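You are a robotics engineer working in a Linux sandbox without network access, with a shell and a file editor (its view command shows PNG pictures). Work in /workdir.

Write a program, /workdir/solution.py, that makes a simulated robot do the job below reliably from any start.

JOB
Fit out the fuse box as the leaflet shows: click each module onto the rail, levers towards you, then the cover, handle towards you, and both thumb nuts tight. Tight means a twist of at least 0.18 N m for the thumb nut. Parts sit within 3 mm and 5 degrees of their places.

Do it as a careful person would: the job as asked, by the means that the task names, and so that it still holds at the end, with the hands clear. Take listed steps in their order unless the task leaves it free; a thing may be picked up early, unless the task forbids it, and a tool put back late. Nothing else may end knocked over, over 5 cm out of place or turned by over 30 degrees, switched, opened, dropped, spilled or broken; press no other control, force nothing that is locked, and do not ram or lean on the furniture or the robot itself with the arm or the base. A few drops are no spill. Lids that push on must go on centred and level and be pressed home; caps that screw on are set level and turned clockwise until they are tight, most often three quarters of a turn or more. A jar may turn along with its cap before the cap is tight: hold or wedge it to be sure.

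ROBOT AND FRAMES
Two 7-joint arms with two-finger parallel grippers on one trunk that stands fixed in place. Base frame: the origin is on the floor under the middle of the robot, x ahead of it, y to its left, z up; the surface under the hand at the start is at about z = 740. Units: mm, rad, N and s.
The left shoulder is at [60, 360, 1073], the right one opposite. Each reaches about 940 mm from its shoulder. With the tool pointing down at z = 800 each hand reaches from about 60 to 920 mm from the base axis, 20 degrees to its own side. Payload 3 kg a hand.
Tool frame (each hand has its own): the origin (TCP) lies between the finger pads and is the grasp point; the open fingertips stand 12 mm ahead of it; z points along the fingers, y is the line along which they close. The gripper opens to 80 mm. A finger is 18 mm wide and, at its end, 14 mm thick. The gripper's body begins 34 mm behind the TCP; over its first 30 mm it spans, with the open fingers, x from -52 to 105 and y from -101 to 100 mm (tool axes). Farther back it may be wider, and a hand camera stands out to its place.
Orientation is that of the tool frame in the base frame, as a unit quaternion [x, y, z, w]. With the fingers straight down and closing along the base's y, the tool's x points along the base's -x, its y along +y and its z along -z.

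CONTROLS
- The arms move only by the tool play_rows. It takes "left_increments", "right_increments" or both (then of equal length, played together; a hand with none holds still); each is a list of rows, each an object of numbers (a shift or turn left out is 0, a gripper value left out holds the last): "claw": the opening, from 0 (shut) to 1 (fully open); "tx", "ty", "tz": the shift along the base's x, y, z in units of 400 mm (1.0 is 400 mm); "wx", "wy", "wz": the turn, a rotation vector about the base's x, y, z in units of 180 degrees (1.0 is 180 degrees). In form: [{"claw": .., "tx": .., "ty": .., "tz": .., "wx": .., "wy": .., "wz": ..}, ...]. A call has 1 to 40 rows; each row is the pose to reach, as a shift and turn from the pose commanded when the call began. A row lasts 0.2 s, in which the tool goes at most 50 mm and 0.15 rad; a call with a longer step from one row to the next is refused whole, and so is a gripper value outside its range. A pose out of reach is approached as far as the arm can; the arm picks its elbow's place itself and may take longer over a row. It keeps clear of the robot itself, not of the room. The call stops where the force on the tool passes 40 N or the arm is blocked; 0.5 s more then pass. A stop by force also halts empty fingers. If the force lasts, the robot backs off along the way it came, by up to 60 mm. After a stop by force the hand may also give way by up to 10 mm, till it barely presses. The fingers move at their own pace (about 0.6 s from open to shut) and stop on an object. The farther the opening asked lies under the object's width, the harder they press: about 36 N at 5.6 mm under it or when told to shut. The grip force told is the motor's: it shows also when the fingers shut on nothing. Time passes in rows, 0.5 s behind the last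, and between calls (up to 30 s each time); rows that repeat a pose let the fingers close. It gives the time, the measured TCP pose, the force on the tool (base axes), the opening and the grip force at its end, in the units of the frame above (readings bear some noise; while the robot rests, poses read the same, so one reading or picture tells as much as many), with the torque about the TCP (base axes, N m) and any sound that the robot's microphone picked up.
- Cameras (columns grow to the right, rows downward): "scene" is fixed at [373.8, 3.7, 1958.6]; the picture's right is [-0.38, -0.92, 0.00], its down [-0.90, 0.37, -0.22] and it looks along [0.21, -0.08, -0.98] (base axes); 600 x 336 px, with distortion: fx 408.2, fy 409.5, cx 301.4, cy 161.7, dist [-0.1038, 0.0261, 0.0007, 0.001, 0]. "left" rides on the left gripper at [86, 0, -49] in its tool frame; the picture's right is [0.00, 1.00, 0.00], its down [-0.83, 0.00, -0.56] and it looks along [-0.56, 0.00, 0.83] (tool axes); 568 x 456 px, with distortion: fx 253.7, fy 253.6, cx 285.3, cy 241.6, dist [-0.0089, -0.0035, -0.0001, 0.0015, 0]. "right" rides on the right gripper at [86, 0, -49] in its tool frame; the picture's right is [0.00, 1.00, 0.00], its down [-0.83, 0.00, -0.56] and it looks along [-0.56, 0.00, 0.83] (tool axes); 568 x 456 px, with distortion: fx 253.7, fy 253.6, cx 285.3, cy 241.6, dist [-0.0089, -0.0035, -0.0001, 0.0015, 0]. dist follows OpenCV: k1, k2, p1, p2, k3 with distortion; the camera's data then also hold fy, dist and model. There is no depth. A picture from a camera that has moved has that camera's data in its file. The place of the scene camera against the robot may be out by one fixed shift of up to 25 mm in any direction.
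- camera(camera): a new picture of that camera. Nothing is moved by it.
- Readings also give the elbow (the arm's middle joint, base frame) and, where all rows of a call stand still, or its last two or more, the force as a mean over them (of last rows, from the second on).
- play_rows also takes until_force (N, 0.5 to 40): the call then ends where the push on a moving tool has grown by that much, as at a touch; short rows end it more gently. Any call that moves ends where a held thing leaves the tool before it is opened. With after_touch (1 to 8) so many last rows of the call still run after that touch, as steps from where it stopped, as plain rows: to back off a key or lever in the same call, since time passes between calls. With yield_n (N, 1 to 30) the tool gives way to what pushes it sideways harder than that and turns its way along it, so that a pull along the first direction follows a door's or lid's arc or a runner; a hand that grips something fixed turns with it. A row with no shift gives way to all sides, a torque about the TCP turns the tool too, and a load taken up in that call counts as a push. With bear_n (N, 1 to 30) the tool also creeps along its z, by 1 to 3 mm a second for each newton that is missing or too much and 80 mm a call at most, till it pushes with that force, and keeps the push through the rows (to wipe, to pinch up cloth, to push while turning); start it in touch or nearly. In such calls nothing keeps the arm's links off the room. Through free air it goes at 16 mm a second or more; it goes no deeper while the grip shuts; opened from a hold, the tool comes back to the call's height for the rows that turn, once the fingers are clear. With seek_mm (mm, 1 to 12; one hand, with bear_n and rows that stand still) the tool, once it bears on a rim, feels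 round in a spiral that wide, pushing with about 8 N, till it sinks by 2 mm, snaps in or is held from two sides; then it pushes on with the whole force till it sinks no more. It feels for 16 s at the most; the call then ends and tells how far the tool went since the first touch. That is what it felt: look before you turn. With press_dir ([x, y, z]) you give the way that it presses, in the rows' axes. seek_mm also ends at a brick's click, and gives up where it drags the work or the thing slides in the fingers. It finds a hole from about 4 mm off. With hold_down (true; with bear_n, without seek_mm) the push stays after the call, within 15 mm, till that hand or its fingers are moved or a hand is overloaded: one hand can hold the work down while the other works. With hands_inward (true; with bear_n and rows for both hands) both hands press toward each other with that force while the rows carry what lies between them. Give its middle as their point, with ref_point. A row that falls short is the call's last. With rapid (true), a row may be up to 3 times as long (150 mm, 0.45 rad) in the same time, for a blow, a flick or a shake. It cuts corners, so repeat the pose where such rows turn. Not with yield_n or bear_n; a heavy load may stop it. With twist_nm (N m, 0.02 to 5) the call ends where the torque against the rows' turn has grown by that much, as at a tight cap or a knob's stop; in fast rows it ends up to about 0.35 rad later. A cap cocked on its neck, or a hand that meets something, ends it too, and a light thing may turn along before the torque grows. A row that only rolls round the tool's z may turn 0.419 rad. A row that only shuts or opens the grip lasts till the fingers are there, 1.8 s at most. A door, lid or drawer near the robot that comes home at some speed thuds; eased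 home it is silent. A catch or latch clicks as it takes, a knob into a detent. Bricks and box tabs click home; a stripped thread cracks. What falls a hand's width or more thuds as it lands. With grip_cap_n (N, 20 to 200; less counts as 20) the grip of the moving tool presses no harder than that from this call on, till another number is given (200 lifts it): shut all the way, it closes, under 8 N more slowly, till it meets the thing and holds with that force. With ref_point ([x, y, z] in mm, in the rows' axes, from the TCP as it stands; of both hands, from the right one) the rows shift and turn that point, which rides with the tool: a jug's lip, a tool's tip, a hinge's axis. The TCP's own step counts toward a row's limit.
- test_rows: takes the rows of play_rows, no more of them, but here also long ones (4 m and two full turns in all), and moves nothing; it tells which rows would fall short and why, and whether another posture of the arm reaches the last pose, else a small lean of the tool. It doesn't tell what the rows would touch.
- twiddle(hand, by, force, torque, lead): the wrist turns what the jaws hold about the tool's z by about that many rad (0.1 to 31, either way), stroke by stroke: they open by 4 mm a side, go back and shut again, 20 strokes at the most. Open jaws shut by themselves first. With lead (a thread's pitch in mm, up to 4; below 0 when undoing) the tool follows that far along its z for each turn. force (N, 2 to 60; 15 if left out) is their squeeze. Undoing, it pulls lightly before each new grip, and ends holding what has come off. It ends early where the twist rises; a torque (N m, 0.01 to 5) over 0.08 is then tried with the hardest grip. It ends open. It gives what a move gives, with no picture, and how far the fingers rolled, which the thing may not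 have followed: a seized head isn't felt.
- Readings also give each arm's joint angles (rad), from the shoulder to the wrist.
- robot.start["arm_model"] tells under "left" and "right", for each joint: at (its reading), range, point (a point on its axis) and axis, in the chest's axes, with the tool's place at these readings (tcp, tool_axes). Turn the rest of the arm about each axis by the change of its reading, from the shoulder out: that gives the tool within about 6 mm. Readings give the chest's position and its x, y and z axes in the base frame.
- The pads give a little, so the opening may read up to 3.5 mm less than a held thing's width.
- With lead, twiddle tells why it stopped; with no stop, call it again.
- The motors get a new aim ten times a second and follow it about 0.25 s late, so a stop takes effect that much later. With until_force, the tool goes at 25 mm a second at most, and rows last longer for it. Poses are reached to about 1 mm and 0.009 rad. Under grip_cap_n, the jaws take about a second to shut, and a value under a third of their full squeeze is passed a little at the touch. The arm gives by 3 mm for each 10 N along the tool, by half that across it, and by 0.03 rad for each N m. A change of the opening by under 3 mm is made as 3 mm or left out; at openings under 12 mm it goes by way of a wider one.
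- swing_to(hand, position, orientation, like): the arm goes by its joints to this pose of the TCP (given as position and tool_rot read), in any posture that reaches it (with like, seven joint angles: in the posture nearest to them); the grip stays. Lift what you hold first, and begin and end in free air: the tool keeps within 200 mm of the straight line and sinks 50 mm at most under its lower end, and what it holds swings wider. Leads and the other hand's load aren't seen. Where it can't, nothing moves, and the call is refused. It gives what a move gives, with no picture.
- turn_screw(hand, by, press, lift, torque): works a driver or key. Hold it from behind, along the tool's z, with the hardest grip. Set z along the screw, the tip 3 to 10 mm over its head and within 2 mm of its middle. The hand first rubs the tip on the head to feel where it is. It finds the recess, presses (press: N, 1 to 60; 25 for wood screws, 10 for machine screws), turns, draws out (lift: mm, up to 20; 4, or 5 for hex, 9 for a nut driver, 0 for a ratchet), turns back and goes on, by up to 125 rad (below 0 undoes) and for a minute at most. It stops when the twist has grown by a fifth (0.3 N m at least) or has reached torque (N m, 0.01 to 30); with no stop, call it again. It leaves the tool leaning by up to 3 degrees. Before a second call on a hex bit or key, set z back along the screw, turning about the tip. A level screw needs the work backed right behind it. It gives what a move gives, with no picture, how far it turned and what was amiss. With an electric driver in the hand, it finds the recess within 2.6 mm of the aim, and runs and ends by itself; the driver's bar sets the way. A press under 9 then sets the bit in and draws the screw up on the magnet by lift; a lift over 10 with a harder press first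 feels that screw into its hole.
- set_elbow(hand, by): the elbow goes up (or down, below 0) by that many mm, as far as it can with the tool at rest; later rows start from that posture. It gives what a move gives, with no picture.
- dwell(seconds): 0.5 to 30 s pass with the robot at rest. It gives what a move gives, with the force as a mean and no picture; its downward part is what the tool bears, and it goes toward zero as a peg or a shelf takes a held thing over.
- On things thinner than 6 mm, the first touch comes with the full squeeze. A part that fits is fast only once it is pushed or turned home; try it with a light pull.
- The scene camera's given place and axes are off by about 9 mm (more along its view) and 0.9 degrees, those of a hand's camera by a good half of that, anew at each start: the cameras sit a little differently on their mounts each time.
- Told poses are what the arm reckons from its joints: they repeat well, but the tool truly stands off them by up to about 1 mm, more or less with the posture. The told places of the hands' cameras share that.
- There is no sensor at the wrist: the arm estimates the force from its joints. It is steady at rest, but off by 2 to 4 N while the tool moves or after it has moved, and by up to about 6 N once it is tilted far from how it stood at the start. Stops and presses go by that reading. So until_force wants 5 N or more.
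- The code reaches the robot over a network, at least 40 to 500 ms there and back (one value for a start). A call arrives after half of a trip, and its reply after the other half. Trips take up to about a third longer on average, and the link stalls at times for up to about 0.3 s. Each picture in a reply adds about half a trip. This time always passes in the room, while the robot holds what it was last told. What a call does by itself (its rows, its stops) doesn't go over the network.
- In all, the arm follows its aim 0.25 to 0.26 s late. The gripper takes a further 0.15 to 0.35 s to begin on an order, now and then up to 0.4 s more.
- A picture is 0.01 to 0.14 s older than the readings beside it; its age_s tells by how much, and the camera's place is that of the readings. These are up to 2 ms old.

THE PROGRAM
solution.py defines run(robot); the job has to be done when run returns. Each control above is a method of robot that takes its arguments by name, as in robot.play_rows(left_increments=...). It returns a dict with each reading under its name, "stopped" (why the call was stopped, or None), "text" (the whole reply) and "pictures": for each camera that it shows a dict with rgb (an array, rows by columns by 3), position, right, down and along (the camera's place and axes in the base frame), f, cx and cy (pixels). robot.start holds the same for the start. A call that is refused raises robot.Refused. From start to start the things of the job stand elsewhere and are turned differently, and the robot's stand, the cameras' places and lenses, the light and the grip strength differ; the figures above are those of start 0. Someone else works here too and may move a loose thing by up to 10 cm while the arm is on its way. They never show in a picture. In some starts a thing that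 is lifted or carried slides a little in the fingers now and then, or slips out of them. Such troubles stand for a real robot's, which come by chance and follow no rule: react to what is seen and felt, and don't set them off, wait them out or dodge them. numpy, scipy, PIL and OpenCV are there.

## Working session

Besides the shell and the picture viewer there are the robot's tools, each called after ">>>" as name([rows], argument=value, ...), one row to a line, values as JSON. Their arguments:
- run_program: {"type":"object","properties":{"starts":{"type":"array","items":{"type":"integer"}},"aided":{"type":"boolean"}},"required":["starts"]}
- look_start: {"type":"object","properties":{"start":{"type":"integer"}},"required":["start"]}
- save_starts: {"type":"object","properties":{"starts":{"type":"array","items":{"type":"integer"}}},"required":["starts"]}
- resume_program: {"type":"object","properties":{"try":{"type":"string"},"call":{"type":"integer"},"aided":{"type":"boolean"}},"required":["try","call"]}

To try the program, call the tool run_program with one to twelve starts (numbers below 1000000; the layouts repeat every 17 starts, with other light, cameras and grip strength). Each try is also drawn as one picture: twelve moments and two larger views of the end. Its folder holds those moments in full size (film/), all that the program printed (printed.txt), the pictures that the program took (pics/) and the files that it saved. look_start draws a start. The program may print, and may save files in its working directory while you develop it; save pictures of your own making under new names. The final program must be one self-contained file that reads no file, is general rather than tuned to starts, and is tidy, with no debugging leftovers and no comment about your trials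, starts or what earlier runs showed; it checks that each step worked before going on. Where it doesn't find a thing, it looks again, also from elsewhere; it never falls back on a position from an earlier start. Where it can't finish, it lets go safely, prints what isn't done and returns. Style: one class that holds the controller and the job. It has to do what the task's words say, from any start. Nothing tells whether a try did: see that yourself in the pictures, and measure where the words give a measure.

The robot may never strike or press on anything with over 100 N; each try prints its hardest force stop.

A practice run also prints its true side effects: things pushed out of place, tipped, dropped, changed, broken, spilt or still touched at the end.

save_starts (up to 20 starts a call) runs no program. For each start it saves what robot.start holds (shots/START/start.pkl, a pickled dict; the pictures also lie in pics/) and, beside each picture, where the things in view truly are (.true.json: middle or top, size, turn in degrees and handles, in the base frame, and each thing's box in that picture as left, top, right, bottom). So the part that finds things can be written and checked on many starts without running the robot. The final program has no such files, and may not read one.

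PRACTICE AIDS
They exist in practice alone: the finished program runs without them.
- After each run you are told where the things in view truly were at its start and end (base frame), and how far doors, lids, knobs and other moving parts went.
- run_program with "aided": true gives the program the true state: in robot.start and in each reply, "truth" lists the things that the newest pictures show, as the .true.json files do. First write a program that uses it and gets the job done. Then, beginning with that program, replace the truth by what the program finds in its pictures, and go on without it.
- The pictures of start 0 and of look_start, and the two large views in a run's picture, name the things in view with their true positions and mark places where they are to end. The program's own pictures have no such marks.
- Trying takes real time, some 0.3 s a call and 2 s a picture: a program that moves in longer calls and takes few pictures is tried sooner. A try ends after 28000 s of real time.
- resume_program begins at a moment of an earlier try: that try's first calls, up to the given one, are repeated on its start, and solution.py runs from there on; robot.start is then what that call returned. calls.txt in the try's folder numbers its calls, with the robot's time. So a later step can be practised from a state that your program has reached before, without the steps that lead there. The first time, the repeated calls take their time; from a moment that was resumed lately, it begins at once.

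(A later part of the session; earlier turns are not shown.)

```bash
cd /workdir; sed -n 1,300p src/c_job.py
```

```text
    def look(self):
        picture = self.order("camera", camera=self.hand)["pictures"][self.hand]
        view = self.view_of(self.hand, picture, self.readings)
        if DEBUG: dump(self, view)
        return view

    def tour(self, variation):
        """Views of the whole bench from both hands, taken up to this far from the usual stations."""
        views = []
        for hand in sorted(SIDE, key=lambda hand: hand != self.hand):
            self.use(hand)
            for x, y, z, yaw, lean in STATIONS[hand]:
                dx, dy, dz = self.random.uniform(-variation, variation, 3)
                self.travel(pose(x - abs(dx), y + dy, z - abs(dz), yaw, 180 + lean), claw=80)
                views.append(self.look())
        return views

    def note_fitted(self):
        self.where.update({name: self.where["case"] @ at for name, at in self.fitted.items()})

    def identify(self, views, levels):
        """Keeps what still lies where it was noted and searches these views for all the rest."""
        for name in [name for name in self.where if name not in self.fitted]:
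            self.search(name, views, [self.where[name]], levels=())
        if "case" in self.where or self.search("case", views):
            self.note_fitted()
        holder_known = "holder" in self.where
        for name in ("leaflet", "holder", "cover", "purple", "blue", "orange", "yellow", "green"):
            if name not in self.where:
                self.search(name, views, levels=levels if name in HOMES else (0,))
        if not holder_known:
            self.search("holder", views, [self.where["holder"]] if "holder" in self.where else [])
        for name in HOMES:
            if name not in self.where:
                self.search(name, views, levels=levels)

    def survey(self, needed):
        """Looks the bench over, again and from elsewhere until the needed things are found."""
        for attempt in range(3):
            views = self.tour(30 * attempt)
            first = self.bench is None
            if first:
                self.learn_bench(views)
                if not self.calibrate(views):
                    self.bench, self.mount = None, {}
                    continue
            for levels in ((0,), (6, 20, 35), (50, 68, 85)):
                self.identify(views, levels)
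                if first and levels == (0,):
                    self.refine_mounts(views)
                if self.where.keys() >= set(needed):
                    self.unsure = False
                    return True
        return False

    def slides(self, view):
        """Poses to which the held part may have slid and swung along the pads, as the picture's edges suggest."""
        name, held = self.load.name, inv(self.load.grip)
        ridges = edge_maps(view.image)
        shifts = np.mgrid[-12:12.1:1.2, :1, -5:20:1.2].reshape(3, -1).T
        to_camera = inv(self.eye(view)) @ view.tool
        swing = 110 / norm(carry(held, MODELS[name].corners), axis=1).max()
        found = []
        for pitch in swing * np.arange(-13, 14):
            self.where[name] = view.tool @ pose(pitch=pitch) @ held
            edges = self.match_edges(view, name, 2)
            if edges:
                seen = carry(to_camera, carry(pose(pitch=pitch) @ held, edges.points) + shifts[:, None])
                u, v = np.clip(np.rint(project(view.lens, seen)), 0, np.array(view.image.shape[1::-1]) - 1).astype(int).T
                ways = np.rint(np.arctan2(*edges.across.T[::-1]) / np.pi * len(ridges)).astype(int) % len(ridges)
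                scores = (ridges[ways[:, None], v, u] - 0.4).sum(0)
                found += [(scores[i], np.r_[shifts[i], pitch / swing]) for i in np.argsort(-scores)[:12]]
        picks = []
        for _, slide in sorted(found, key=lambda each: -each[0]):
            if len(picks) < 10 and all(norm(slide - other) > 3 for other in picks):
                picks.append(slide)
        return [view.tool @ pose(*slide[:3], pitch=slide[3] * swing) @ held for slide in picks]

    def measure_grip(self, view):
        """Finds how the held part sits in the fingers. A slide has to fit clearly better than none."""
        name, axes = self.load.name, view.tool[:3, :3]
        expected, trials = self.where[name], []
        for count, rough in enumerate([expected, expected, *self.slides(view)]):
            slack = 2 if count else 0.4
            self.where[name] = rough
            self.fit([view], {name: (rough, axes, [slack, 0.4, slack, 0.005, slack / 40, 0.005])}, (5, 3, 2))
            edges = self.match_edges(view, name, 2)
            if edges:
                score = np.sum(np.exp(-edges.miss ** 2) - 0.25) - 5 * np.log1p(misfit(name, expected, self.where[name]))
                trials.append((score, support([edges]), self.where[name]))
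        score, edges, self.where[name] = max(trials, key=lambda trial: trial[0], default=(0, 0, expected))
        if DEBUG: print("    grip", name, round(edges, 2), [round(t[0]) for t in trials], offset(inv(view.tool) @ self.where[name], inv(view.tool) @ expected) * [1, 1, 1, 57, 57, 57])
        if edges < 0.35:
            self.where[name] = expected
            raise Setback(f"the {name} isn't seen in the fingers")
        self.load.grip = inv(self.where[name]) @ view.tool

    def measure_case(self, view):
        """Finds the case, and with it what is fitted, as this very view shows it."""
        expected = self.where["case"]
        prior = levelled(nudged(expected, (TABLE - expected[2, 3]) * UP)), np.eye(3), [1, 1, 0.5, 0.001, 0.001, 0.004]
        edges = support(self.fit([view], {"case": prior}, (4, 3, 2)))
        if DEBUG: print("    case", round(edges, 2), self.where["case"][:3, 3], round(heading(self.where["case"][:3, 0]), 2))
        if edges < 0.35:
            self.where["case"] = expected
            raise Setback("the case isn't where it was")
        self.note_fitted()

    # ------------------------------------------------------------------------- moving

    def order(self, control, **arguments):
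        """Calls one of the robot's controls and keeps its readings."""
        self.readings = {**self.readings, **getattr(self.robot, control)(**arguments)}
        if self.load:
            self.where[self.load.name] = self.tool() @ inv(self.load.grip)
        return self.readings

    def reading(self, name):
        return np.asarray(self.readings[f"{self.hand}_{name}"], float)

    def tool(self):
        return frame(Rotation.from_quat(self.reading("tool_rot")).as_matrix(), self.reading("position"))

    def rows(self, poses, start, claw=None):
        rows = [dict(zip(("tx", "ty", "tz", "wx", "wy", "wz"), (offset(at, start) / ([400] * 3 + [np.pi] * 3)).tolist()))
                for at in poses]
        return {self.hand + "_increments": [row if claw is None else {**row, "claw": claw / 80} for row in rows]}

    def holding(self):
        return -5 < self.reading("grip_width") - self.load.width < 4

    def play(self, poses, claw=None, **options):
        """Takes the tool through these poses, one for each row. Returns why it was stopped, if it was."""
        start = self.tool()
        for first in range(0, len(poses), 40):
            stopped = self.order("play_rows", **self.rows(poses[first:first + 40], start, claw), **options)["stopped"]
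            if DEBUG: trace_move(self, poses[min(first + 39, len(poses) - 1)], options)
            if self.load and not self.holding():
                raise Setback(f"the {self.load.name} has slipped out")
            if stopped:
                return stopped
            start = poses[min(first + 40, len(poses)) - 1]
        return None

    def move(self, *stops, claw=None, step=45):
        """Goes through free air, straight from stop to stop."""
        stopped = self.play(course(self.hand, [self.tool(), *stops], min(step, 35) if self.load else step, 0.14), claw)
        if stopped or norm(offset(self.tool(), stops[-1])[:3]) > 20:
            raise Setback(f"the {self.hand} hand didn't get through: {stopped or 'out of reach'}")

    def travel(self, end, claw=None):
        self.move(*flight(self.tool(), end), claw=claw)

    def feel_to(self, *stops, step=5):
        """Goes slowly from stop to stop, or to a touch on the way; returns how far short it ends."""
        for _ in range(5):
            before = self.tool()
            stopped = self.play(course(self.hand, [before, *stops], step, 0.05), until_force=8)
            short, stops = norm(offset(stops[-1], self.tool())[:3]), stops[-1:]
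            if not stopped or short < 1 or norm(offset(self.tool(), before)[:3]) < 1.5:
                break
        return short

    def jaws(self, opening):
        self.play([self.tool()] * 2, opening)

    def use(self, hand):
        """Makes this the hand at work, after the other one has gone aside."""
        if self.hand not in (None, hand):
            self.park()
        self.hand = hand

    def park(self):
        self.travel(pose(400, 560 * SIDE[self.hand], 1050, pitch=180), claw=80)

    def within_reach(self, *stops):
        """Whether the hand at work can fly to the first of these poses and go on to the others."""
        poses = course(self.hand, [self.tool(), *flight(self.tool(), stops[0]), *stops[1:]], 200, 0.6)
        try:
            text = self.robot.test_rows(**self.rows(poses[-40:], self.tool()))["text"]
        except self.robot.Refused:
            return False
        if DEBUG and "short" in text: print("    test_rows:", [line[:300] for line in text.split("\n") if "short" in line])
        return "fall short" not in text

    # ----------------------------------------------------------------------- planning

    def others(self, name):
        return [other for other in self.where if other != name]

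    def merit_of(self, name, spots):
        """How good these spots of the bench are for a part: free of other things, and well within reach."""
        room = np.full(len(spots), 140.0)
        for other in self.others(name):
            local = carry(inv(self.where[other]), spots)
            outside = local - np.clip(local, *MODELS[other].bounds)
            room = np.minimum(room, norm(outside[:, np.abs(self.where[other][2, :3]) < 0.9], axis=1))
        return room - norm((spots[:, :2] - [500, 0]) * [1, 0.5], axis=1) / 4 - 1000 * ~self.on_bench(spots, 70)

    def rest_places(self, name):
        """Poses in which a part could be put down on free parts of the bench."""
        spots = np.mgrid[330:720:30, -520:521:40, TABLE:TABLE + 1].reshape(3, -1).T
        merit, places = self.merit_of(name, spots), []
        for _ in range(9):
            spot = spots[merit.argmax()]
            merit[norm(spots - spot, axis=1) < 85] = -np.inf
            for rest, yaw in itertools.product(MODELS[name].rests[:1 if name in NUTS else 5], range(0, 360, 45)):
                at = pose(yaw=yaw) @ rest
                places.append(nudged(at, spot - middle(name, at) * [1, 1, 0] - lowest(name, at) * UP))
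        return places

    def room(self, model, poses, names):
        """The least gap between a model, at any of these poses, and the things named."""
        return min((gap(model, at, MODELS[name], self.where[name]) for name in names for at in poses), default=np.inf)

    def crowding(self, name, at, grasp):
        """A toll for how little room the hand has to take or leave a part at this pose."""
        tool = at @ grasp.grip
        back = tool @ pose(z=-45)
        opened, shut = hand_model(grasp.opening, berth=3), hand_model(grasp.width, berth=3)
        room = gap(opened, tool, BENCH, pose(z=TABLE))
        if room > 1:
            approach = [tool, tool @ pose(z=-20), back, nudged(back, 40 * UP), raised(back)]
            room = min(room, self.room(opened, approach, self.others(name)),
                       self.room(shut, [tool, nudged(tool, 15 * UP), nudged(tool, 45 * UP)], self.others(name)))
        return max(2.5 - room, 0) ** 2 if room > 0.3 else np.inf

    def hold_costs(self, places, holds, is_home):
        """The tool pose and the cost of each hold (columns) at each place of a part (rows)."""
        hands = np.array([hand for hand, _ in holds])
        tools = places[:, None] @ np.array([grasp.grip for _, grasp in holds])
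        cost = np.tile([grasp.toll + 0.1 * (hand != self.hand) for hand, grasp in holds], (len(places), 1))
        for hand in SIDE:
            cost[:, hands == hand] += effort(hand, tools[:, hands == hand])
        cost[is_home] += np.where([grasp.final for _, grasp in holds], (lean_of(tools[is_home]) / 10) ** 2, np.inf)
        cost[tools[..., 2, 3] + 12 * tools[..., 2, 2] - 9 * np.abs(tools[..., 2, 0]) < TABLE + 1] = np.inf
        cost += norm(places[:, :2, 3] - places[1, :2, 3], axis=1)[:, None] / 2000
        for hand, at in self.shunned:
            cost[similar(tools, at) & (hands == hand)] += 6
        return tools, cost

    def route(self, name, direct):
        """Plans how a part gets home, if need be by way of the bench and the other hand. Returns the
        first leg: the grasp, with its hand at work, and the pose to take the part to. None if there is no way."""
        if name not in self.grasps:
            self.grasps[name] = grasps_of(name)
        lifted = [nudged(self.where[name], lift * UP) for lift in (10, 30)]
        if not self.load and self.room(MODELS[name], lifted, set(self.others(name)) & set(HOMES) - set(self.fitted)) < -2:
            return None
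        homes = [self.where["case"] @ HOMES[name] @ turn for turn in ALIKE[name]]
        places = np.array([self.where[name], *homes, *self.rest_places(name)])
        is_home = (np.arange(len(places)) > 0) & (np.arange(len(places)) <= len(homes))
        holds = [(self.hand, self.load)] * bool(self.load) + [(hand, grasp) for hand in SIDE for grasp in self.grasps[name]]
        hands = np.array([hand for hand, _ in holds])
        tools, cost = self.hold_costs(places, holds, is_home)
        weighed, tested = set(), set()
        if self.load:
            cost[0], cost[0, 0] = np.inf, 0
            weighed, tested = {(0, 0)}, {(0, 0)}
        for _ in range(3000):
            chain = cheapest_chain(cost, is_home, direct)
            if chain is None or len(tested) > 24:
                break
            fresh = set(chain) - weighed
            for place, hold in fresh:
                if place > len(homes) and self.room(MODELS[name], [places[place]], self.others(name)) < 15:
                    cost[place] = np.inf
                cost[place, hold] += self.crowding(name, places[place], holds[hold][1])
            weighed |= fresh
            if fresh:
                continue
            (_, hold), (place, _) = chain[:2]
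            self.use(hands[hold])
            for end in sorted(set(chain[:2]) - tested):
                tested.add(end)
                if not self.within_reach(tools[end], tools[end] @ pose(z=-45)):
                    cost[similar(tools, tools[end]) & (hands == self.hand)] += 6
                    cost[end] = np.inf
                    break
            else:
                if DEBUG: trace_plan(self, name, chain, places, holds, tools, cost, len(weighed))
                return Record(grasp=holds[hold][1], place=places[place], turn=ALIKE[name][place - 1] if is_home[place] else None)
        return None

    def drags(self, name):
        """Ways to slide a module that lies on its side to where there is more room, the best first:
        the hand, its pose with the fingertips on the module, and the shift."""
        at, others = self.where[name], self.others(name)
        if name not in MODULES or abs(at[2, 1]) < 0.85:
            return
        spot = carry(at, [0, np.sign(at[2, 1]) * MODULES[name][1] / 2, 26])
        tools = np.array([pose(*spot, yaw, 180 + lean) @ pose(9 * np.sign(lean), 0, -12)
                          for yaw in range(0, 360, 20) for lean in range(-60, 61, 15)])
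        shifts = np.array([pose(yaw=yaw)[:3, 0] * length for yaw in range(0, 360, 20) for length in (40, 80, 120, 160)])
        merit = self.merit_of(name, (spot + shifts) * [1, 1, 0] + TABLE * UP)
        fingers, snug = hand_model(12, berth=3), min(self.room(MODELS[name], [at], others), 3) - 0.5
        holds = sorted(((effort(hand, tool), hand, tool) for hand in SIDE for tool in tools), key=lambda hold: hold[0])
        holds = [(hand, tool) for cost, hand, tool in holds if np.isfinite(cost) and gap(fingers, tool, BENCH, pose(z=TABLE)) > 3
                 and self.room(fingers, [tool, nudged(tool, 30 * UP), raised(tool)], others) > 2]
```

```bash
cd /workdir; sed -n 301,600p src/c_job.py; cat src/debug.py
```

```text
        for shift in shifts[np.argsort(-merit)[:np.sum(merit > -500)]]:
            way = np.linspace(0, shift, int(norm(shift) / 20) + 1)[1:]
            if self.room(MODELS[name], [nudged(at, each) for each in way], others) > snug:
                for hand, tool in holds[:12]:
                    if np.isfinite(effort(hand, nudged(tool, shift))) and self.room(fingers, [nudged(tool, each) for each in way], others) > 2:
                        yield hand, tool, shift

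    # ----------------------------------------------------------------------- handling

    def lies_as_noted(self, name):
        """Looks at a part from where the hand is and notes its pose anew; returns whether that is about the same."""
        noted = self.where[name]
        if not self.search(name, [self.look()], [noted], middle(name, noted), {0, round(lowest(name, noted) - TABLE)}):
            raise Setback(f"the {name} isn't where it was")
        return misfit(name, noted, self.where[name]) < 8

    def pick(self, name, grasp):
        """Closes in on a part, looking twice, and lifts it. Leaves it alone if it doesn't lie as planned."""
        self.travel(raised(self.where[name] @ grasp.grip @ pose(z=-45)), claw=grasp.opening)
        if not self.lies_as_noted(name):
            return
        self.move(self.where[name] @ grasp.grip @ pose(z=-45), step=30)
        if not self.lies_as_noted(name):
            return
        at = self.where[name] @ grasp.grip
        if self.feel_to(at @ pose(z=-35), at) > 3:
            self.shunned.append((self.hand, at))
            raise Setback(f"something is in the way of the {name}")
        self.jaws(0)
        x, _, z, _, pitch, _ = offset(inv(at) @ self.tool(), np.eye(4))
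        self.load = Record(**{**vars(grasp), "name": name, "grip": grasp.grip @ pose(x, 0, z, pitch=np.degrees(pitch))})
        if not self.holding():
            self.shunned.append((self.hand, at))
            raise Setback(f"the fingers have missed the {name}")
        self.play(course(self.hand, [self.tool(), nudged(self.tool(), 30 * UP)], 8, 0.1))
        self.move(raised(self.tool()))

    def let_go(self):
        """Opens the fingers and draws them back."""
        opening, self.load = self.load.opening, None
        self.jaws(opening)
        self.move(nudged(self.tool() @ pose(z=-45), 8 * UP), step=15)

    def set_down(self, place):
        """Stands the held part on the bench, unless it turns out to sit otherwise in the fingers."""
        name, planned = self.load.name, place @ self.load.grip
        self.travel(nudged(planned, 40 * UP))
        self.measure_grip(self.look())
        if misfit(name, place, planned @ inv(self.load.grip)) > 6 and np.isinf(self.crowding(name, place, self.load)):
            return
        at = place @ self.load.grip
        self.feel_to(nudged(at, 25 * UP), nudged(at, -12 * UP), step=2.5)
        if self.tool()[2, 3] > at[2, 3] + 6:
            self.shunned.append((self.hand, at))
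            raise Setback(f"something is in the way where the {name} was to stand")
        self.ease_off()
        self.let_go()
        self.where[name] = place

    def ease_off(self):
        """Takes the push out of a hand that has come down on something."""
        self.play([nudged(self.tool(), 0.5 * max(self.reading("force")[2] - 2, 0) * UP)] * 2)

    def drag(self, name):
        """Slides a module clear under the fingertips. Returns whether there was a way to try."""
        for hand, tool, shift in itertools.islice(self.drags(name), 10):
            self.use(hand)
            if not self.within_reach(tool, nudged(tool, shift)):
                continue
            if DEBUG: print("  drag", name, hand, tool[:3, 3], "lean", lean_of(tool), posture(hand, tool), shift)
            held = inv(self.where[name]) @ tool
            self.travel(raised(tool), claw=12)
            if self.lies_as_noted(name):
                tool = self.where[name] @ held
                self.move(nudged(tool, 20 * UP), step=30)
                self.feel_to(nudged(tool, -6 * UP), step=2.5)
                self.play(course(hand, [self.tool(), nudged(self.tool(), shift)], 6, 0.1), bear_n=8, press_dir=[0, 0, -1])
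                self.move(nudged(self.tool(), 25 * UP), step=8)
                self.move(raised(self.tool()), claw=80)
                self.where[name] = nudged(self.where[name], shift)
                self.lies_as_noted(name)
            return True
        return False

    # ------------------------------------------------------------------------ fitting

    def aim(self, turn, shift):
        """The tool pose at which the held part stands that far, in the case's axes, from its home."""
        return self.where["case"] @ pose(*shift) @ HOMES[self.load.name] @ turn @ self.load.grip

    def line_up(self, turn, shift):
        """Brings the held part to that offset from its home, measuring it and the case in one picture."""
        for _ in range(3):
            self.move(self.aim(turn, shift), step=15)
            view = self.look()
            self.measure_grip(view)
            self.measure_case(view)
            if misfit(self.load.name, self.where[self.load.name], self.aim(turn, shift) @ inv(self.load.grip)) < 4:
                return

    def has_slid(self):
        """Whether a new picture fails to show the held part where it was last measured."""
        edges = self.match_edges(self.look(), self.load.name, 2)
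        if DEBUG: print("    still", edges and round(support([edges]), 2))
        return edges is None or support([edges]) < 0.6

    def press_home(self, seat):
        """Presses the held module down in small steps, holding the hand over its seat. Returns whether it clicked."""
        strain = np.zeros(6)
        for _ in range(18):
            depth = self.tool()[2, 3] - seat[2, 3]
            target = nudged(seat, (depth - 3) * UP)
            stopped = self.play([target] * 2)
            clicked = "snap" in self.readings["text"]
            if stopped:
                return clicked
            strain += offset(target, self.tool())
            if clicked or depth > 5 and self.reading("force")[2] > 26:
                break
        if DEBUG: print("    pressed", round(self.tool()[2, 3] - seat[2, 3], 2), clicked)
        self.play([nudged(self.tool(), -strain[:3], -strain[3:])] * 2)
        return clicked

    def click_in(self, name, turn):
        """Brings the held module down beside its neighbour, closes up to it and clicks it onto the rail."""
        beside = [MODULES[other][0] - MODULES[name][0] for other in self.fitted]
        aside = 2.5 * (any(-40 < y < 0 for y in beside) - any(0 < y < 40 for y in beside))
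        self.travel(self.aim(turn, (0, aside, 90)))
        for attempt, forward in enumerate((0, 0, -0.8, 0.8)):
            self.line_up(turn, (0, aside, 90))
            free = self.feel_to(self.aim(turn, (0, aside, 82)), self.aim(turn, (0, aside, 14))) < 4
            if free and (attempt or not self.has_slid()):
                self.move(self.aim(turn, (forward, 0, 12)), self.aim(turn, (forward, 0, 8)), step=3)
                if self.press_home(self.aim(turn, (forward, 0, 0))):
                    return
            self.move(nudged(self.tool(), 12 * UP), step=4)
        raise Setback(f"the {name} doesn't click in")

    def put_on(self, turn):
        """Lowers the held cover over the modules and the studs."""
        self.travel(self.aim(turn, (0, 0, 70)))
        for attempt in range(4):
            self.line_up(turn, (0, 0, 45))
            seat = self.aim(turn, (0, 0, 0))
            if self.feel_to(nudged(seat, 38 * UP), nudged(seat, -3 * UP), step=2.5) > 5:
                self.play([self.tool()] * 10, bear_n=10, **({"seek_mm": 3} if attempt else {"yield_n": 2}))
            if DEBUG: print("    cover depth", round(self.tool()[2, 3] - seat[2, 3], 2))
            if self.tool()[2, 3] - seat[2, 3] < 2:
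                self.ease_off()
                return
            self.move(nudged(self.tool(), 20 * UP), step=5)
        raise Setback("the cover doesn't go on")

    def screw_on(self, name, turn):
        """Sets the held nut on its stud and turns it down until it is tight."""
        self.travel(self.aim(turn, (0, 0, 45)))
        for _ in range(3):
            self.line_up(turn, (0, 0, 22))
            seat = self.aim(turn, (0, 0, 0))
            self.feel_to(nudged(seat, 16 * UP), nudged(seat, 3 * UP), step=2)
            self.play([self.tool()] * 6, bear_n=6)
            if DEBUG: print("    nut depth", round(self.tool()[2, 3] - seat[2, 3], 2))
            if self.tool()[2, 3] - seat[2, 3] < 9:
                break
            self.move(nudged(self.tool(), 12 * UP), step=4)
        else:
            raise Setback(f"the {name} doesn't find its stud")
        for _ in range(6):
            stopped = self.order("twiddle", hand=self.hand, by=14, force=15, torque=0.28, lead=1.0)["stopped"]
            if DEBUG: trace_move(self, seat, "twiddle")
            if stopped:
                break
        if "torque asked for" not in (stopped or "") or self.tool()[2, 3] - seat[2, 3] > 2.5:
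            raise Setback(f"the {name} hasn't come tight on the cover")

    def install(self, name, turn):
        """Fits the held part, lets go of it and checks in a picture that it sits in its place."""
        if name in MODULES:
            self.click_in(name, turn)
        elif name in NUTS:
            self.screw_on(name, turn)
        else:
            self.put_on(turn)
        self.let_go()
        view = self.look()
        self.measure_case(view)
        self.where[name] = home = self.where["case"] @ HOMES[name] @ turn
        edges = support(self.fit([view], {name: (home, np.eye(3), [1, 1, 0.5, 0.01, 0.01, 0.01])}, (6, 4, 3, 2)))
        if DEBUG: print("    seated", name, round(edges, 2), offset(self.where[name], home) * [1, 1, 1, 57, 57, 57])
        if edges < 0.45 or norm(middle(name, self.where[name]) - middle(name, home)) > 2.8:
            raise Setback(f"the {name} doesn't sit in its place")
        self.where[name], self.fitted[name] = home, HOMES[name] @ turn

    # ------------------------------------------------------------------------ the job

    def back_off(self):
        """After a setback: gets the hand up into free air, with its load if it still has one."""
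        for _ in range(3):
            if self.load and not self.holding():
                self.load = None
            back = self.tool() if self.load else self.tool() @ pose(z=-40)
            try:
                return self.move(back, raised(back), step=15)
            except Setback as trouble:
                print(f"Setback: {trouble}.")

    def bring(self, name, only_aside=False):
        """Takes a part home, leg by leg, or only out of the way. Returns whether that is done."""
        direct, setbacks, drags = not only_aside, 0, 0
        for _ in range(30):
            try:
                if not self.load and (self.unsure or name not in self.where) and not self.survey(["case", name]):
                    return False
                leg = self.route(name, direct)
                if leg is None:
                    drags += 1
                    if self.load or drags > 4 or not self.drag(name):
                        return False
                elif not self.load:
                    self.pick(name, leg.grasp)
                elif leg.turn is not None:
                    self.install(name, leg.turn)
                    return True
                else:
                    self.set_down(leg.place)
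                    if only_aside and not self.load:
                        return True
                    direct = direct or not self.load
            except Setback as trouble:
                print(f"Setback: {trouble}.")
                self.back_off()
                self.unsure, setbacks, direct = True, setbacks + 1, not (self.load or only_aside)
                if setbacks > 7:
                    break
        return False

    def fit_part(self, name):
        """Brings a part home; where there is no way to it, clears away loose parts that lie close by."""
        cleared = set()
        while not self.bring(name):
            if self.load or name not in self.where:
                return False
            gaps = {other: self.room(MODELS[name], [self.where[name]], [other])
                    for other in set(self.others(name)) & set(HOMES) - set(self.fitted) - cleared}
            if min(gaps.values(), default=np.inf) > 80:
                return False
            nearest = min(gaps, key=gaps.get)
            cleared.add(nearest)
            if not self.bring(nearest, only_aside=True) and self.load:
                return False
        return True

    def stand_down(self):
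        """Lowers whatever is still held onto a free spot of the bench, and takes the hand aside."""
        if self.load:
            spots = [middle(self.load.name, at) for at in self.rest_places(self.load.name)]
            spot = max(spots, key=lambda spot: spot[1] * SIDE[self.hand] > 0)
            self.travel(nudged(raised(self.tool()), (spot - middle(self.load.name, self.where[self.load.name])) * [1, 1, 0]))
            self.feel_to(nudged(self.tool(), (TABLE - self.tool()[2, 3]) * UP))
            self.let_go()
        self.park()

    def run(self):
        try:
            for hand in SIDE:
                self.use(hand)
            self.survey(["case", *HOMES])
            for name in HOMES:
                if DEBUG: print("==", name, self.readings["time_s"])
                if "case" not in self.where or not self.fit_part(name):
                    break
            self.stand_down()
        except (Setback, self.robot.Refused) as trouble:
            print(f"Giving up: {trouble}.")
        missing = [name for name in HOMES if name not in self.fitted]
        print(f"Not fitted: {', '.join(missing)}." if missing else "The fuse box is fitted out.")


def run(robot):
    FuseBoxJob(robot).run()


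DEBUG = 1
import pickle as _pickle, time as _time
np.set_printoptions(precision=2, suppress=True, linewidth=200)
_n = [0]


def dump(job, view):
    _n[0] += 1
    lens = {k: v for k, v in view.lens.items() if k != "rgb"}
    png = cv2.imencode(".png", np.asarray(view.lens["rgb"]))[1]
    state = {k: v for k, v in job.readings.items() if k.startswith(("left", "right", "time"))}
    _pickle.dump(dict(lens=lens, png=png, hand=view.hand, state=state, where=dict(job.where), mount=dict(job.mount), bench=job.bench,
                      bench_colour=job.bench_colour, load=job.load and dict(vars(job.load)), fitted=dict(job.fitted), truth=job.readings.get("truth")),
                 open(f"v{_n[0]:03d}.pkl", "wb"))
    print(f"  [v{_n[0]:03d}]", view.hand, view.tool[:3, 3], "t", job.readings["time_s"], "cpu", round(_time.process_time()))


def trace_move(job, target, options):
    r = job.readings
    extra = [l[:160] for l in r["text"].split("\n") if not l.startswith(("left_", "right_", "chest", "time_s", "truth", "stops so far", "left joints", "right joints"))]
    miss = offset(job.tool(), target) * [1, 1, 1, 57.3, 57.3, 57.3]
    print("      >", job.hand[0], target[:3, 3].round(1), "miss", miss.round(1), "F", job.reading("force"), "w", job.reading("grip_width"), options or "", *extra)


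def trace_plan(job, name, chain, places, holds, tools, cost, count):
    print("  plan", name, "weighed", count, "cpu", round(_time.process_time()))
    for place, hold in chain:
        hand, g = holds[hold]
        t = tools[place, hold]
        print("     ", place, hand, "part", places[place][:3, 3].round(), places[place][2, :3].round(1), "grip", g.grip[:3, 3].round(1), "w", g.width, "lean", round(float(lean_of(t))),
              "yaw", round(np.degrees(stance(t)[3])), "posture", np.round(posture(hand, t)), "cost", round(cost[place, hold], 2))
```

```bash
cd /workdir; grep -v "^      >" runs/013_start51/printed.txt | cut -c1-260 | tail -120
```

```text
    found first nut 0.71 0.25 [449.3 -78.4 740.1] [ 0. -0.  1.] -91 of 1
  plan first nut weighed 2 cpu 127
      0 left part [449. -78. 740.] [ 0. -0.  1.] grip [ 0.   0.  14.7] w 25 lean 0 yaw -91 posture [511.  26.   2.] cost 0.12
      15 left part [675. -30. 809.] [ 0. -0.  1.] grip [ 0.   0.  14.7] w 25 lean 0 yaw -150 posture [641.  50. -73.] cost 0.0
  [v170] left [449.2 -78.1 920.4] t 1154.3 cpu 127
    found first nut 0.73 0.51 [450.  -78.3 740. ] [0. 0. 1.] -86 of 1
  [v171] left [450.3 -77.7 799.5] t 1156.3 cpu 128
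    found first nut 0.82 0.48 [450.5 -78.2 740. ] [-0.  0.  1.] -94 of 1
  plan first nut weighed 2 cpu 128
      0 left part [450. -78. 905.] [-0.  0.  1.] grip [ 0.6  0.  14.7] w 25 lean 0 yaw -94 posture [501.  43.  -1.] cost 0.0
      3 left part [675. -30. 809.] [-0.  0.  1.] grip [ 0.6  0.  14.7] w 25 lean 0 yaw 30 posture [642.  50. 107.] cost 0.0
  [v172] left [674.8 -29.5 845.6] t 1169.7 cpu 128
    grip first nut 0.62 [17, 18, 1, -2, -3, -10, 15, -13, -1, -16, -13, -12] [-0.71  0.42  0.68  0.05  0.38 -0.  ]
    case 0.78 [ 674.52 -169.65  739.82] -0.11
    nut depth 6.15
  [v173] left [674.4 -28.9 874.9] t 1336.5 cpu 129
    case 0.92 [ 674.45 -170.43  739.72] -0.04
    seated first nut 0.79 [ 0.34  0.23 -0.28  0.06 -0.09  0.  ]
== second nut 1336.5
  plan second nut weighed 2 cpu 129
      0 right part [ 487. -443.  740.] [0. 0. 1.] grip [ 0.   0.  14.7] w 25 lean 0 yaw 109 posture [364.   9. -75.] cost 0.57
      15 right part [ 674. -310.  808.] [0. 0. 1.] grip [ 0.   0.  14.7] w 25 lean 0 yaw -60 posture [530.  35. 110.] cost 0.1
  [v174] right [ 486.9 -442.4  919.6] t 1346.6 cpu 130
    found second nut 0.9 0.34 [ 487.1 -442.3  740. ] [0. 0. 1.] 24 of 1
  [v175] right [ 486.5 -442.6  799.4] t 1348.4 cpu 130
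    found second nut 0.83 0.56 [ 542.4 -425.   740. ] [-0.  0.  1.] 134 of 3
    test_rows: ['right hand would fall short: row 7, 8, 9 (row 7: joint 2, 7 at its end (1 is at the shoulder); short by 1.0 mm and 0.576 rad; another posture of the arm reaches the last pose)']
  plan second nut weighed 8 cpu 130
      0 right part [ 542. -425.  740.] [-0.  0.  1.] grip [ 0.   0.  14.7] w 25 lean 0 yaw 44 posture [414.  15.  -7.] cost 0.09
      15 right part [ 674. -310.  808.] [0. 0. 1.] grip [ 0.   0.  14.7] w 25 lean 0 yaw 120 posture [530.  35. -70.] cost 0.0
  [v176] right [ 543.1 -424.8  920.6] t 1352.9 cpu 130
    found second nut 0.94 0.5 [ 546.7 -423.1  740. ] [-0. -0.  1.] 132 of 1
  [v177] right [ 545.9 -423.5  799. ] t 1355.1 cpu 130
    found second nut 0.8 0.54 [ 546.4 -423.4  740. ] [0. 0. 1.] 131 of 1
  plan second nut weighed 2 cpu 130
      0 right part [ 545. -423.  905.] [0. 0. 1.] grip [-0.  -0.9 15. ] w 25 lean 0 yaw 41 posture [406.  38.  -4.] cost 0.0
      3 right part [ 674. -310.  808.] [-0. -0.  1.] grip [-0.  -0.9 15. ] w 25 lean 0 yaw -60 posture [531.  35. 109.] cost 0.0
  [v178] right [ 675.2 -311.2  844.9] t 1367.6 cpu 131
    grip second nut 0.61 [16, 17, 4, -2, 0, -1, 2, 13, -11, -16, -10, -8] [-0.11  0.19 -0.02  0.02  0.48 -0.  ]
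    case 0.0 [ 674.3  -170.44  739.98] -0.06
Setback: the case isn't where it was.
    test_rows: ['right hand would fall short: row 7, 8, 9, 10 (row 7: joint 7 at its end (1 is at the shoulder); short by 11.0 mm and 1.326 rad; another posture of the arm reaches the last pose)']
    test_rows: ['right hand would fall short: row 7, 8, 9 (row 7: joint 2, 7 at its end (1 is at the shoulder); short by 17.0 mm and 1.571 rad; another posture of the arm reaches the last pose)']
  plan second nut weighed 8 cpu 131
      0 right part [ 676. -311.  905.] [0. 0. 1.] grip [-0.2 -0.7 14.9] w 25 lean 0 yaw -60 posture [532.  46. 110.] cost 0.0
      37 right part [450. -80. 740.] [0. 0. 1.] grip [-0.2 -0.7 14.9] w 25 lean 0 yaw 90 posture [407.  14. -10.] cost 0.17
      37 right part [450. -80. 740.] [0. 0. 1.] grip [ 0.   0.  14.7] w 25 lean 0 yaw 30 posture [408.  14.  51.] cost 0.17
      15 right part [ 674. -310.  808.] [0. 0. 1.] grip [ 0.   0.  14.7] w 25 lean 0 yaw 60 posture [530.  35. -10.] cost 0.0
  [v179] right [448.7 -79.3 795. ] t 1376.9 cpu 131
    grip second nut 0.58 [25, 25, 9, 8, 10, 25, 2, 10, 0, -1, 4, -3] [-0.    0.03 -0.01 -0.   -0.02  0.  ]
  [v180] right [ 480.  -519.4  999.9] t 1391.7 cpu 132
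  [v181] right [ 730.  -499.9  999.6] t 1394.4 cpu 132
  [v182] right [ 719.4 -199.5 1000.2] t 1397.2 cpu 132
  [v183] right [ 620.8 -140.8  979.8] t 1400.8 cpu 132
  [v184] right [ 479.8 -160.   999.9] t 1404.3 cpu 132
  [v185] right [ 620.2 -170.1  979.4] t 1408.1 cpu 132
  [v186] right [ 620.1 -480.2  980.6] t 1410.9 cpu 132
  [v187] left [ 479.7  399.3 1000. ] t 1416.8 cpu 132
  [v188] left [ 740.4  381.1 1000.2] t 1419.3 cpu 132
  [v189] left [720.  119.4 999.5] t 1422.0 cpu 132
  [v190] left [619.6  60.4 980.7] t 1425.6 cpu 132
  [v191] left [480.3  80.1 999.8] t 1429.2 cpu 132
  [v192] left [620.3  99.9 980.1] t 1432.9 cpu 132
  [v193] left [619.8 400.6 979.7] t 1435.8 cpu 132
    found case 0.84 0.06 [ 674.3 -169.9  739.9] [-0. -0.  1.] 0 of 1
    found leaflet 0.91 0.29 [ 873.9 -167.6  740.2] [-0.5   0.01  0.87] 1 of 1
    found holder 0.53 0.87 [674.3 145.5 738. ] [ 0.   -0.01  1.  ] 0 of 1
    found case 0.85 0.06 [ 674.3 -169.9  740. ] [-0. -0.  1.] 0 of 1
    found leaflet 0.91 0.29 [ 873.9 -167.5  740.3] [-0.5   0.01  0.87] 1 of 1
    found holder 0.51 0.87 [674.3 145.5 737.9] [ 0.   -0.01  1.  ] 0 of 1
    found case 0.84 0.06 [ 674.3 -169.9  740.1] [-0. -0.  1.] 0 of 1
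    found leaflet 0.89 0.3 [ 873.8 -167.5  740.3] [-0.49  0.01  0.87] 1 of 1
    found holder 0.5 0.87 [674.4 145.5 737.8] [ 0.   -0.01  1.  ] 0 of 1
  [v194] left [468.9 417.  995. ] t 1454.7 cpu 147
  [v195] left [735.9 369.9 983.5] t 1457.5 cpu 147
  [v196] left [702.7 101.7 976.5] t 1460.1 cpu 147
  [v197] left [596.1  73.  965.9] t 1463.6 cpu 147
  [v198] left [477.2  79.5 970.7] t 1467.2 cpu 148
  [v199] left [593.9 127.2 954.6] t 1471.0 cpu 148
  [v200] left [591.6 410.1 950.4] t 1473.8 cpu 148
  [v201] right [ 458.1 -545.   977. ] t 1479.2 cpu 148
  [v202] right [ 728.4 -472.5  986.6] t 1482.2 cpu 148
  [v203] right [ 699.3 -192.7  984.6] t 1485.1 cpu 148
  [v204] right [ 617.8 -112.   970.1] t 1488.7 cpu 148
  [v205] right [ 480.1 -130.3  993.9] t 1492.2 cpu 148
  [v206] right [ 604.6 -154.3  965.4] t 1496.0 cpu 148
  [v207] right [ 596.6 -469.8  967. ] t 1499.1 cpu 148
    found case 0.92 0.08 [ 674.8 -169.7  740.2] [-0. -0.  1.] 0 of 1
    found leaflet 0.95 0.29 [ 874.5 -168.4  740.4] [-0.49  0.01  0.87] 1 of 1
    found holder 0.58 0.9 [674.7 145.4 737.7] [ 0.   -0.01  1.  ] 0 of 1
    found case 0.92 0.08 [ 674.8 -169.7  740.2] [-0. -0.  1.] 0 of 1
    found leaflet 0.96 0.29 [ 874.5 -168.4  740.4] [-0.49  0.01  0.87] 1 of 1
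    found holder 0.57 0.9 [674.7 145.4 737.6] [ 0.   -0.01  1.  ] 0 of 1
    found case 0.91 0.08 [ 674.8 -169.7  740.2] [-0. -0.  1.] 0 of 1
    found leaflet 0.95 0.29 [ 874.5 -168.4  740.4] [-0.49  0.01  0.87] 1 of 1
    found holder 0.57 0.89 [674.7 145.4 737.5] [ 0.   -0.01  1.  ] 0 of 1
  [v208] right [ 467.2 -549.7  979.5] t 1518.8 cpu 164
  [v209] right [ 688.1 -450.5  999.1] t 1521.3 cpu 164
  [v210] right [ 687.5 -257.2  993.4] t 1523.9 cpu 164
  [v211] right [ 588.2 -187.4  934.1] t 1527.4 cpu 164
  [v212] right [ 472.  -193.   992.9] t 1531.0 cpu 164
  [v213] right [ 576.5 -130.8  978.8] t 1534.7 cpu 164
  [v214] right [ 576.1 -500.3  945.1] t 1538.1 cpu 164
  [v215] left [465.6 395.3 997.8] t 1544.0 cpu 164
  [v216] left [735.5 328.2 983.5] t 1546.8 cpu 164
  [v217] left [693.9 141.7 960.3] t 1549.1 cpu 164
  [v218] left [587.4 116.6 939.9] t 1552.7 cpu 164
  [v219] left [427.   56.9 998.3] t 1556.2 cpu 164
  [v220] left [585.5 115.5 937.1] t 1560.0 cpu 164
  [v221] left [559.7 391.7 977. ] t 1562.9 cpu 164
    found case 0.89 0.09 [ 674.5 -170.   740.3] [-0. -0.  1.] 0 of 1
    found leaflet 0.76 0.25 [ 874.  -169.1  740.4] [-0.49  0.01  0.87] 1 of 1
    found holder 0.56 0.89 [674.7 145.6 737.6] [ 0. -0.  1.] 0 of 1
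    found case 0.88 0.09 [ 674.5 -170.   740.3] [-0. -0.  1.] 0 of 1
    found leaflet 0.77 0.25 [ 873.9 -169.2  740.5] [-0.49  0.01  0.87] 1 of 1
    found holder 0.58 0.89 [674.7 145.6 737.6] [ 0. -0.  1.] 0 of 1
    found case 0.89 0.09 [ 674.5 -170.   740.4] [-0. -0.  1.] 0 of 1
    found leaflet 0.78 0.25 [ 873.9 -169.3  740.5] [-0.49  0.01  0.87] 1 of 1
    found holder 0.58 0.89 [674.7 145.6 737.7] [ 0. -0.  1.] 0 of 1
Not fitted: second nut.
```

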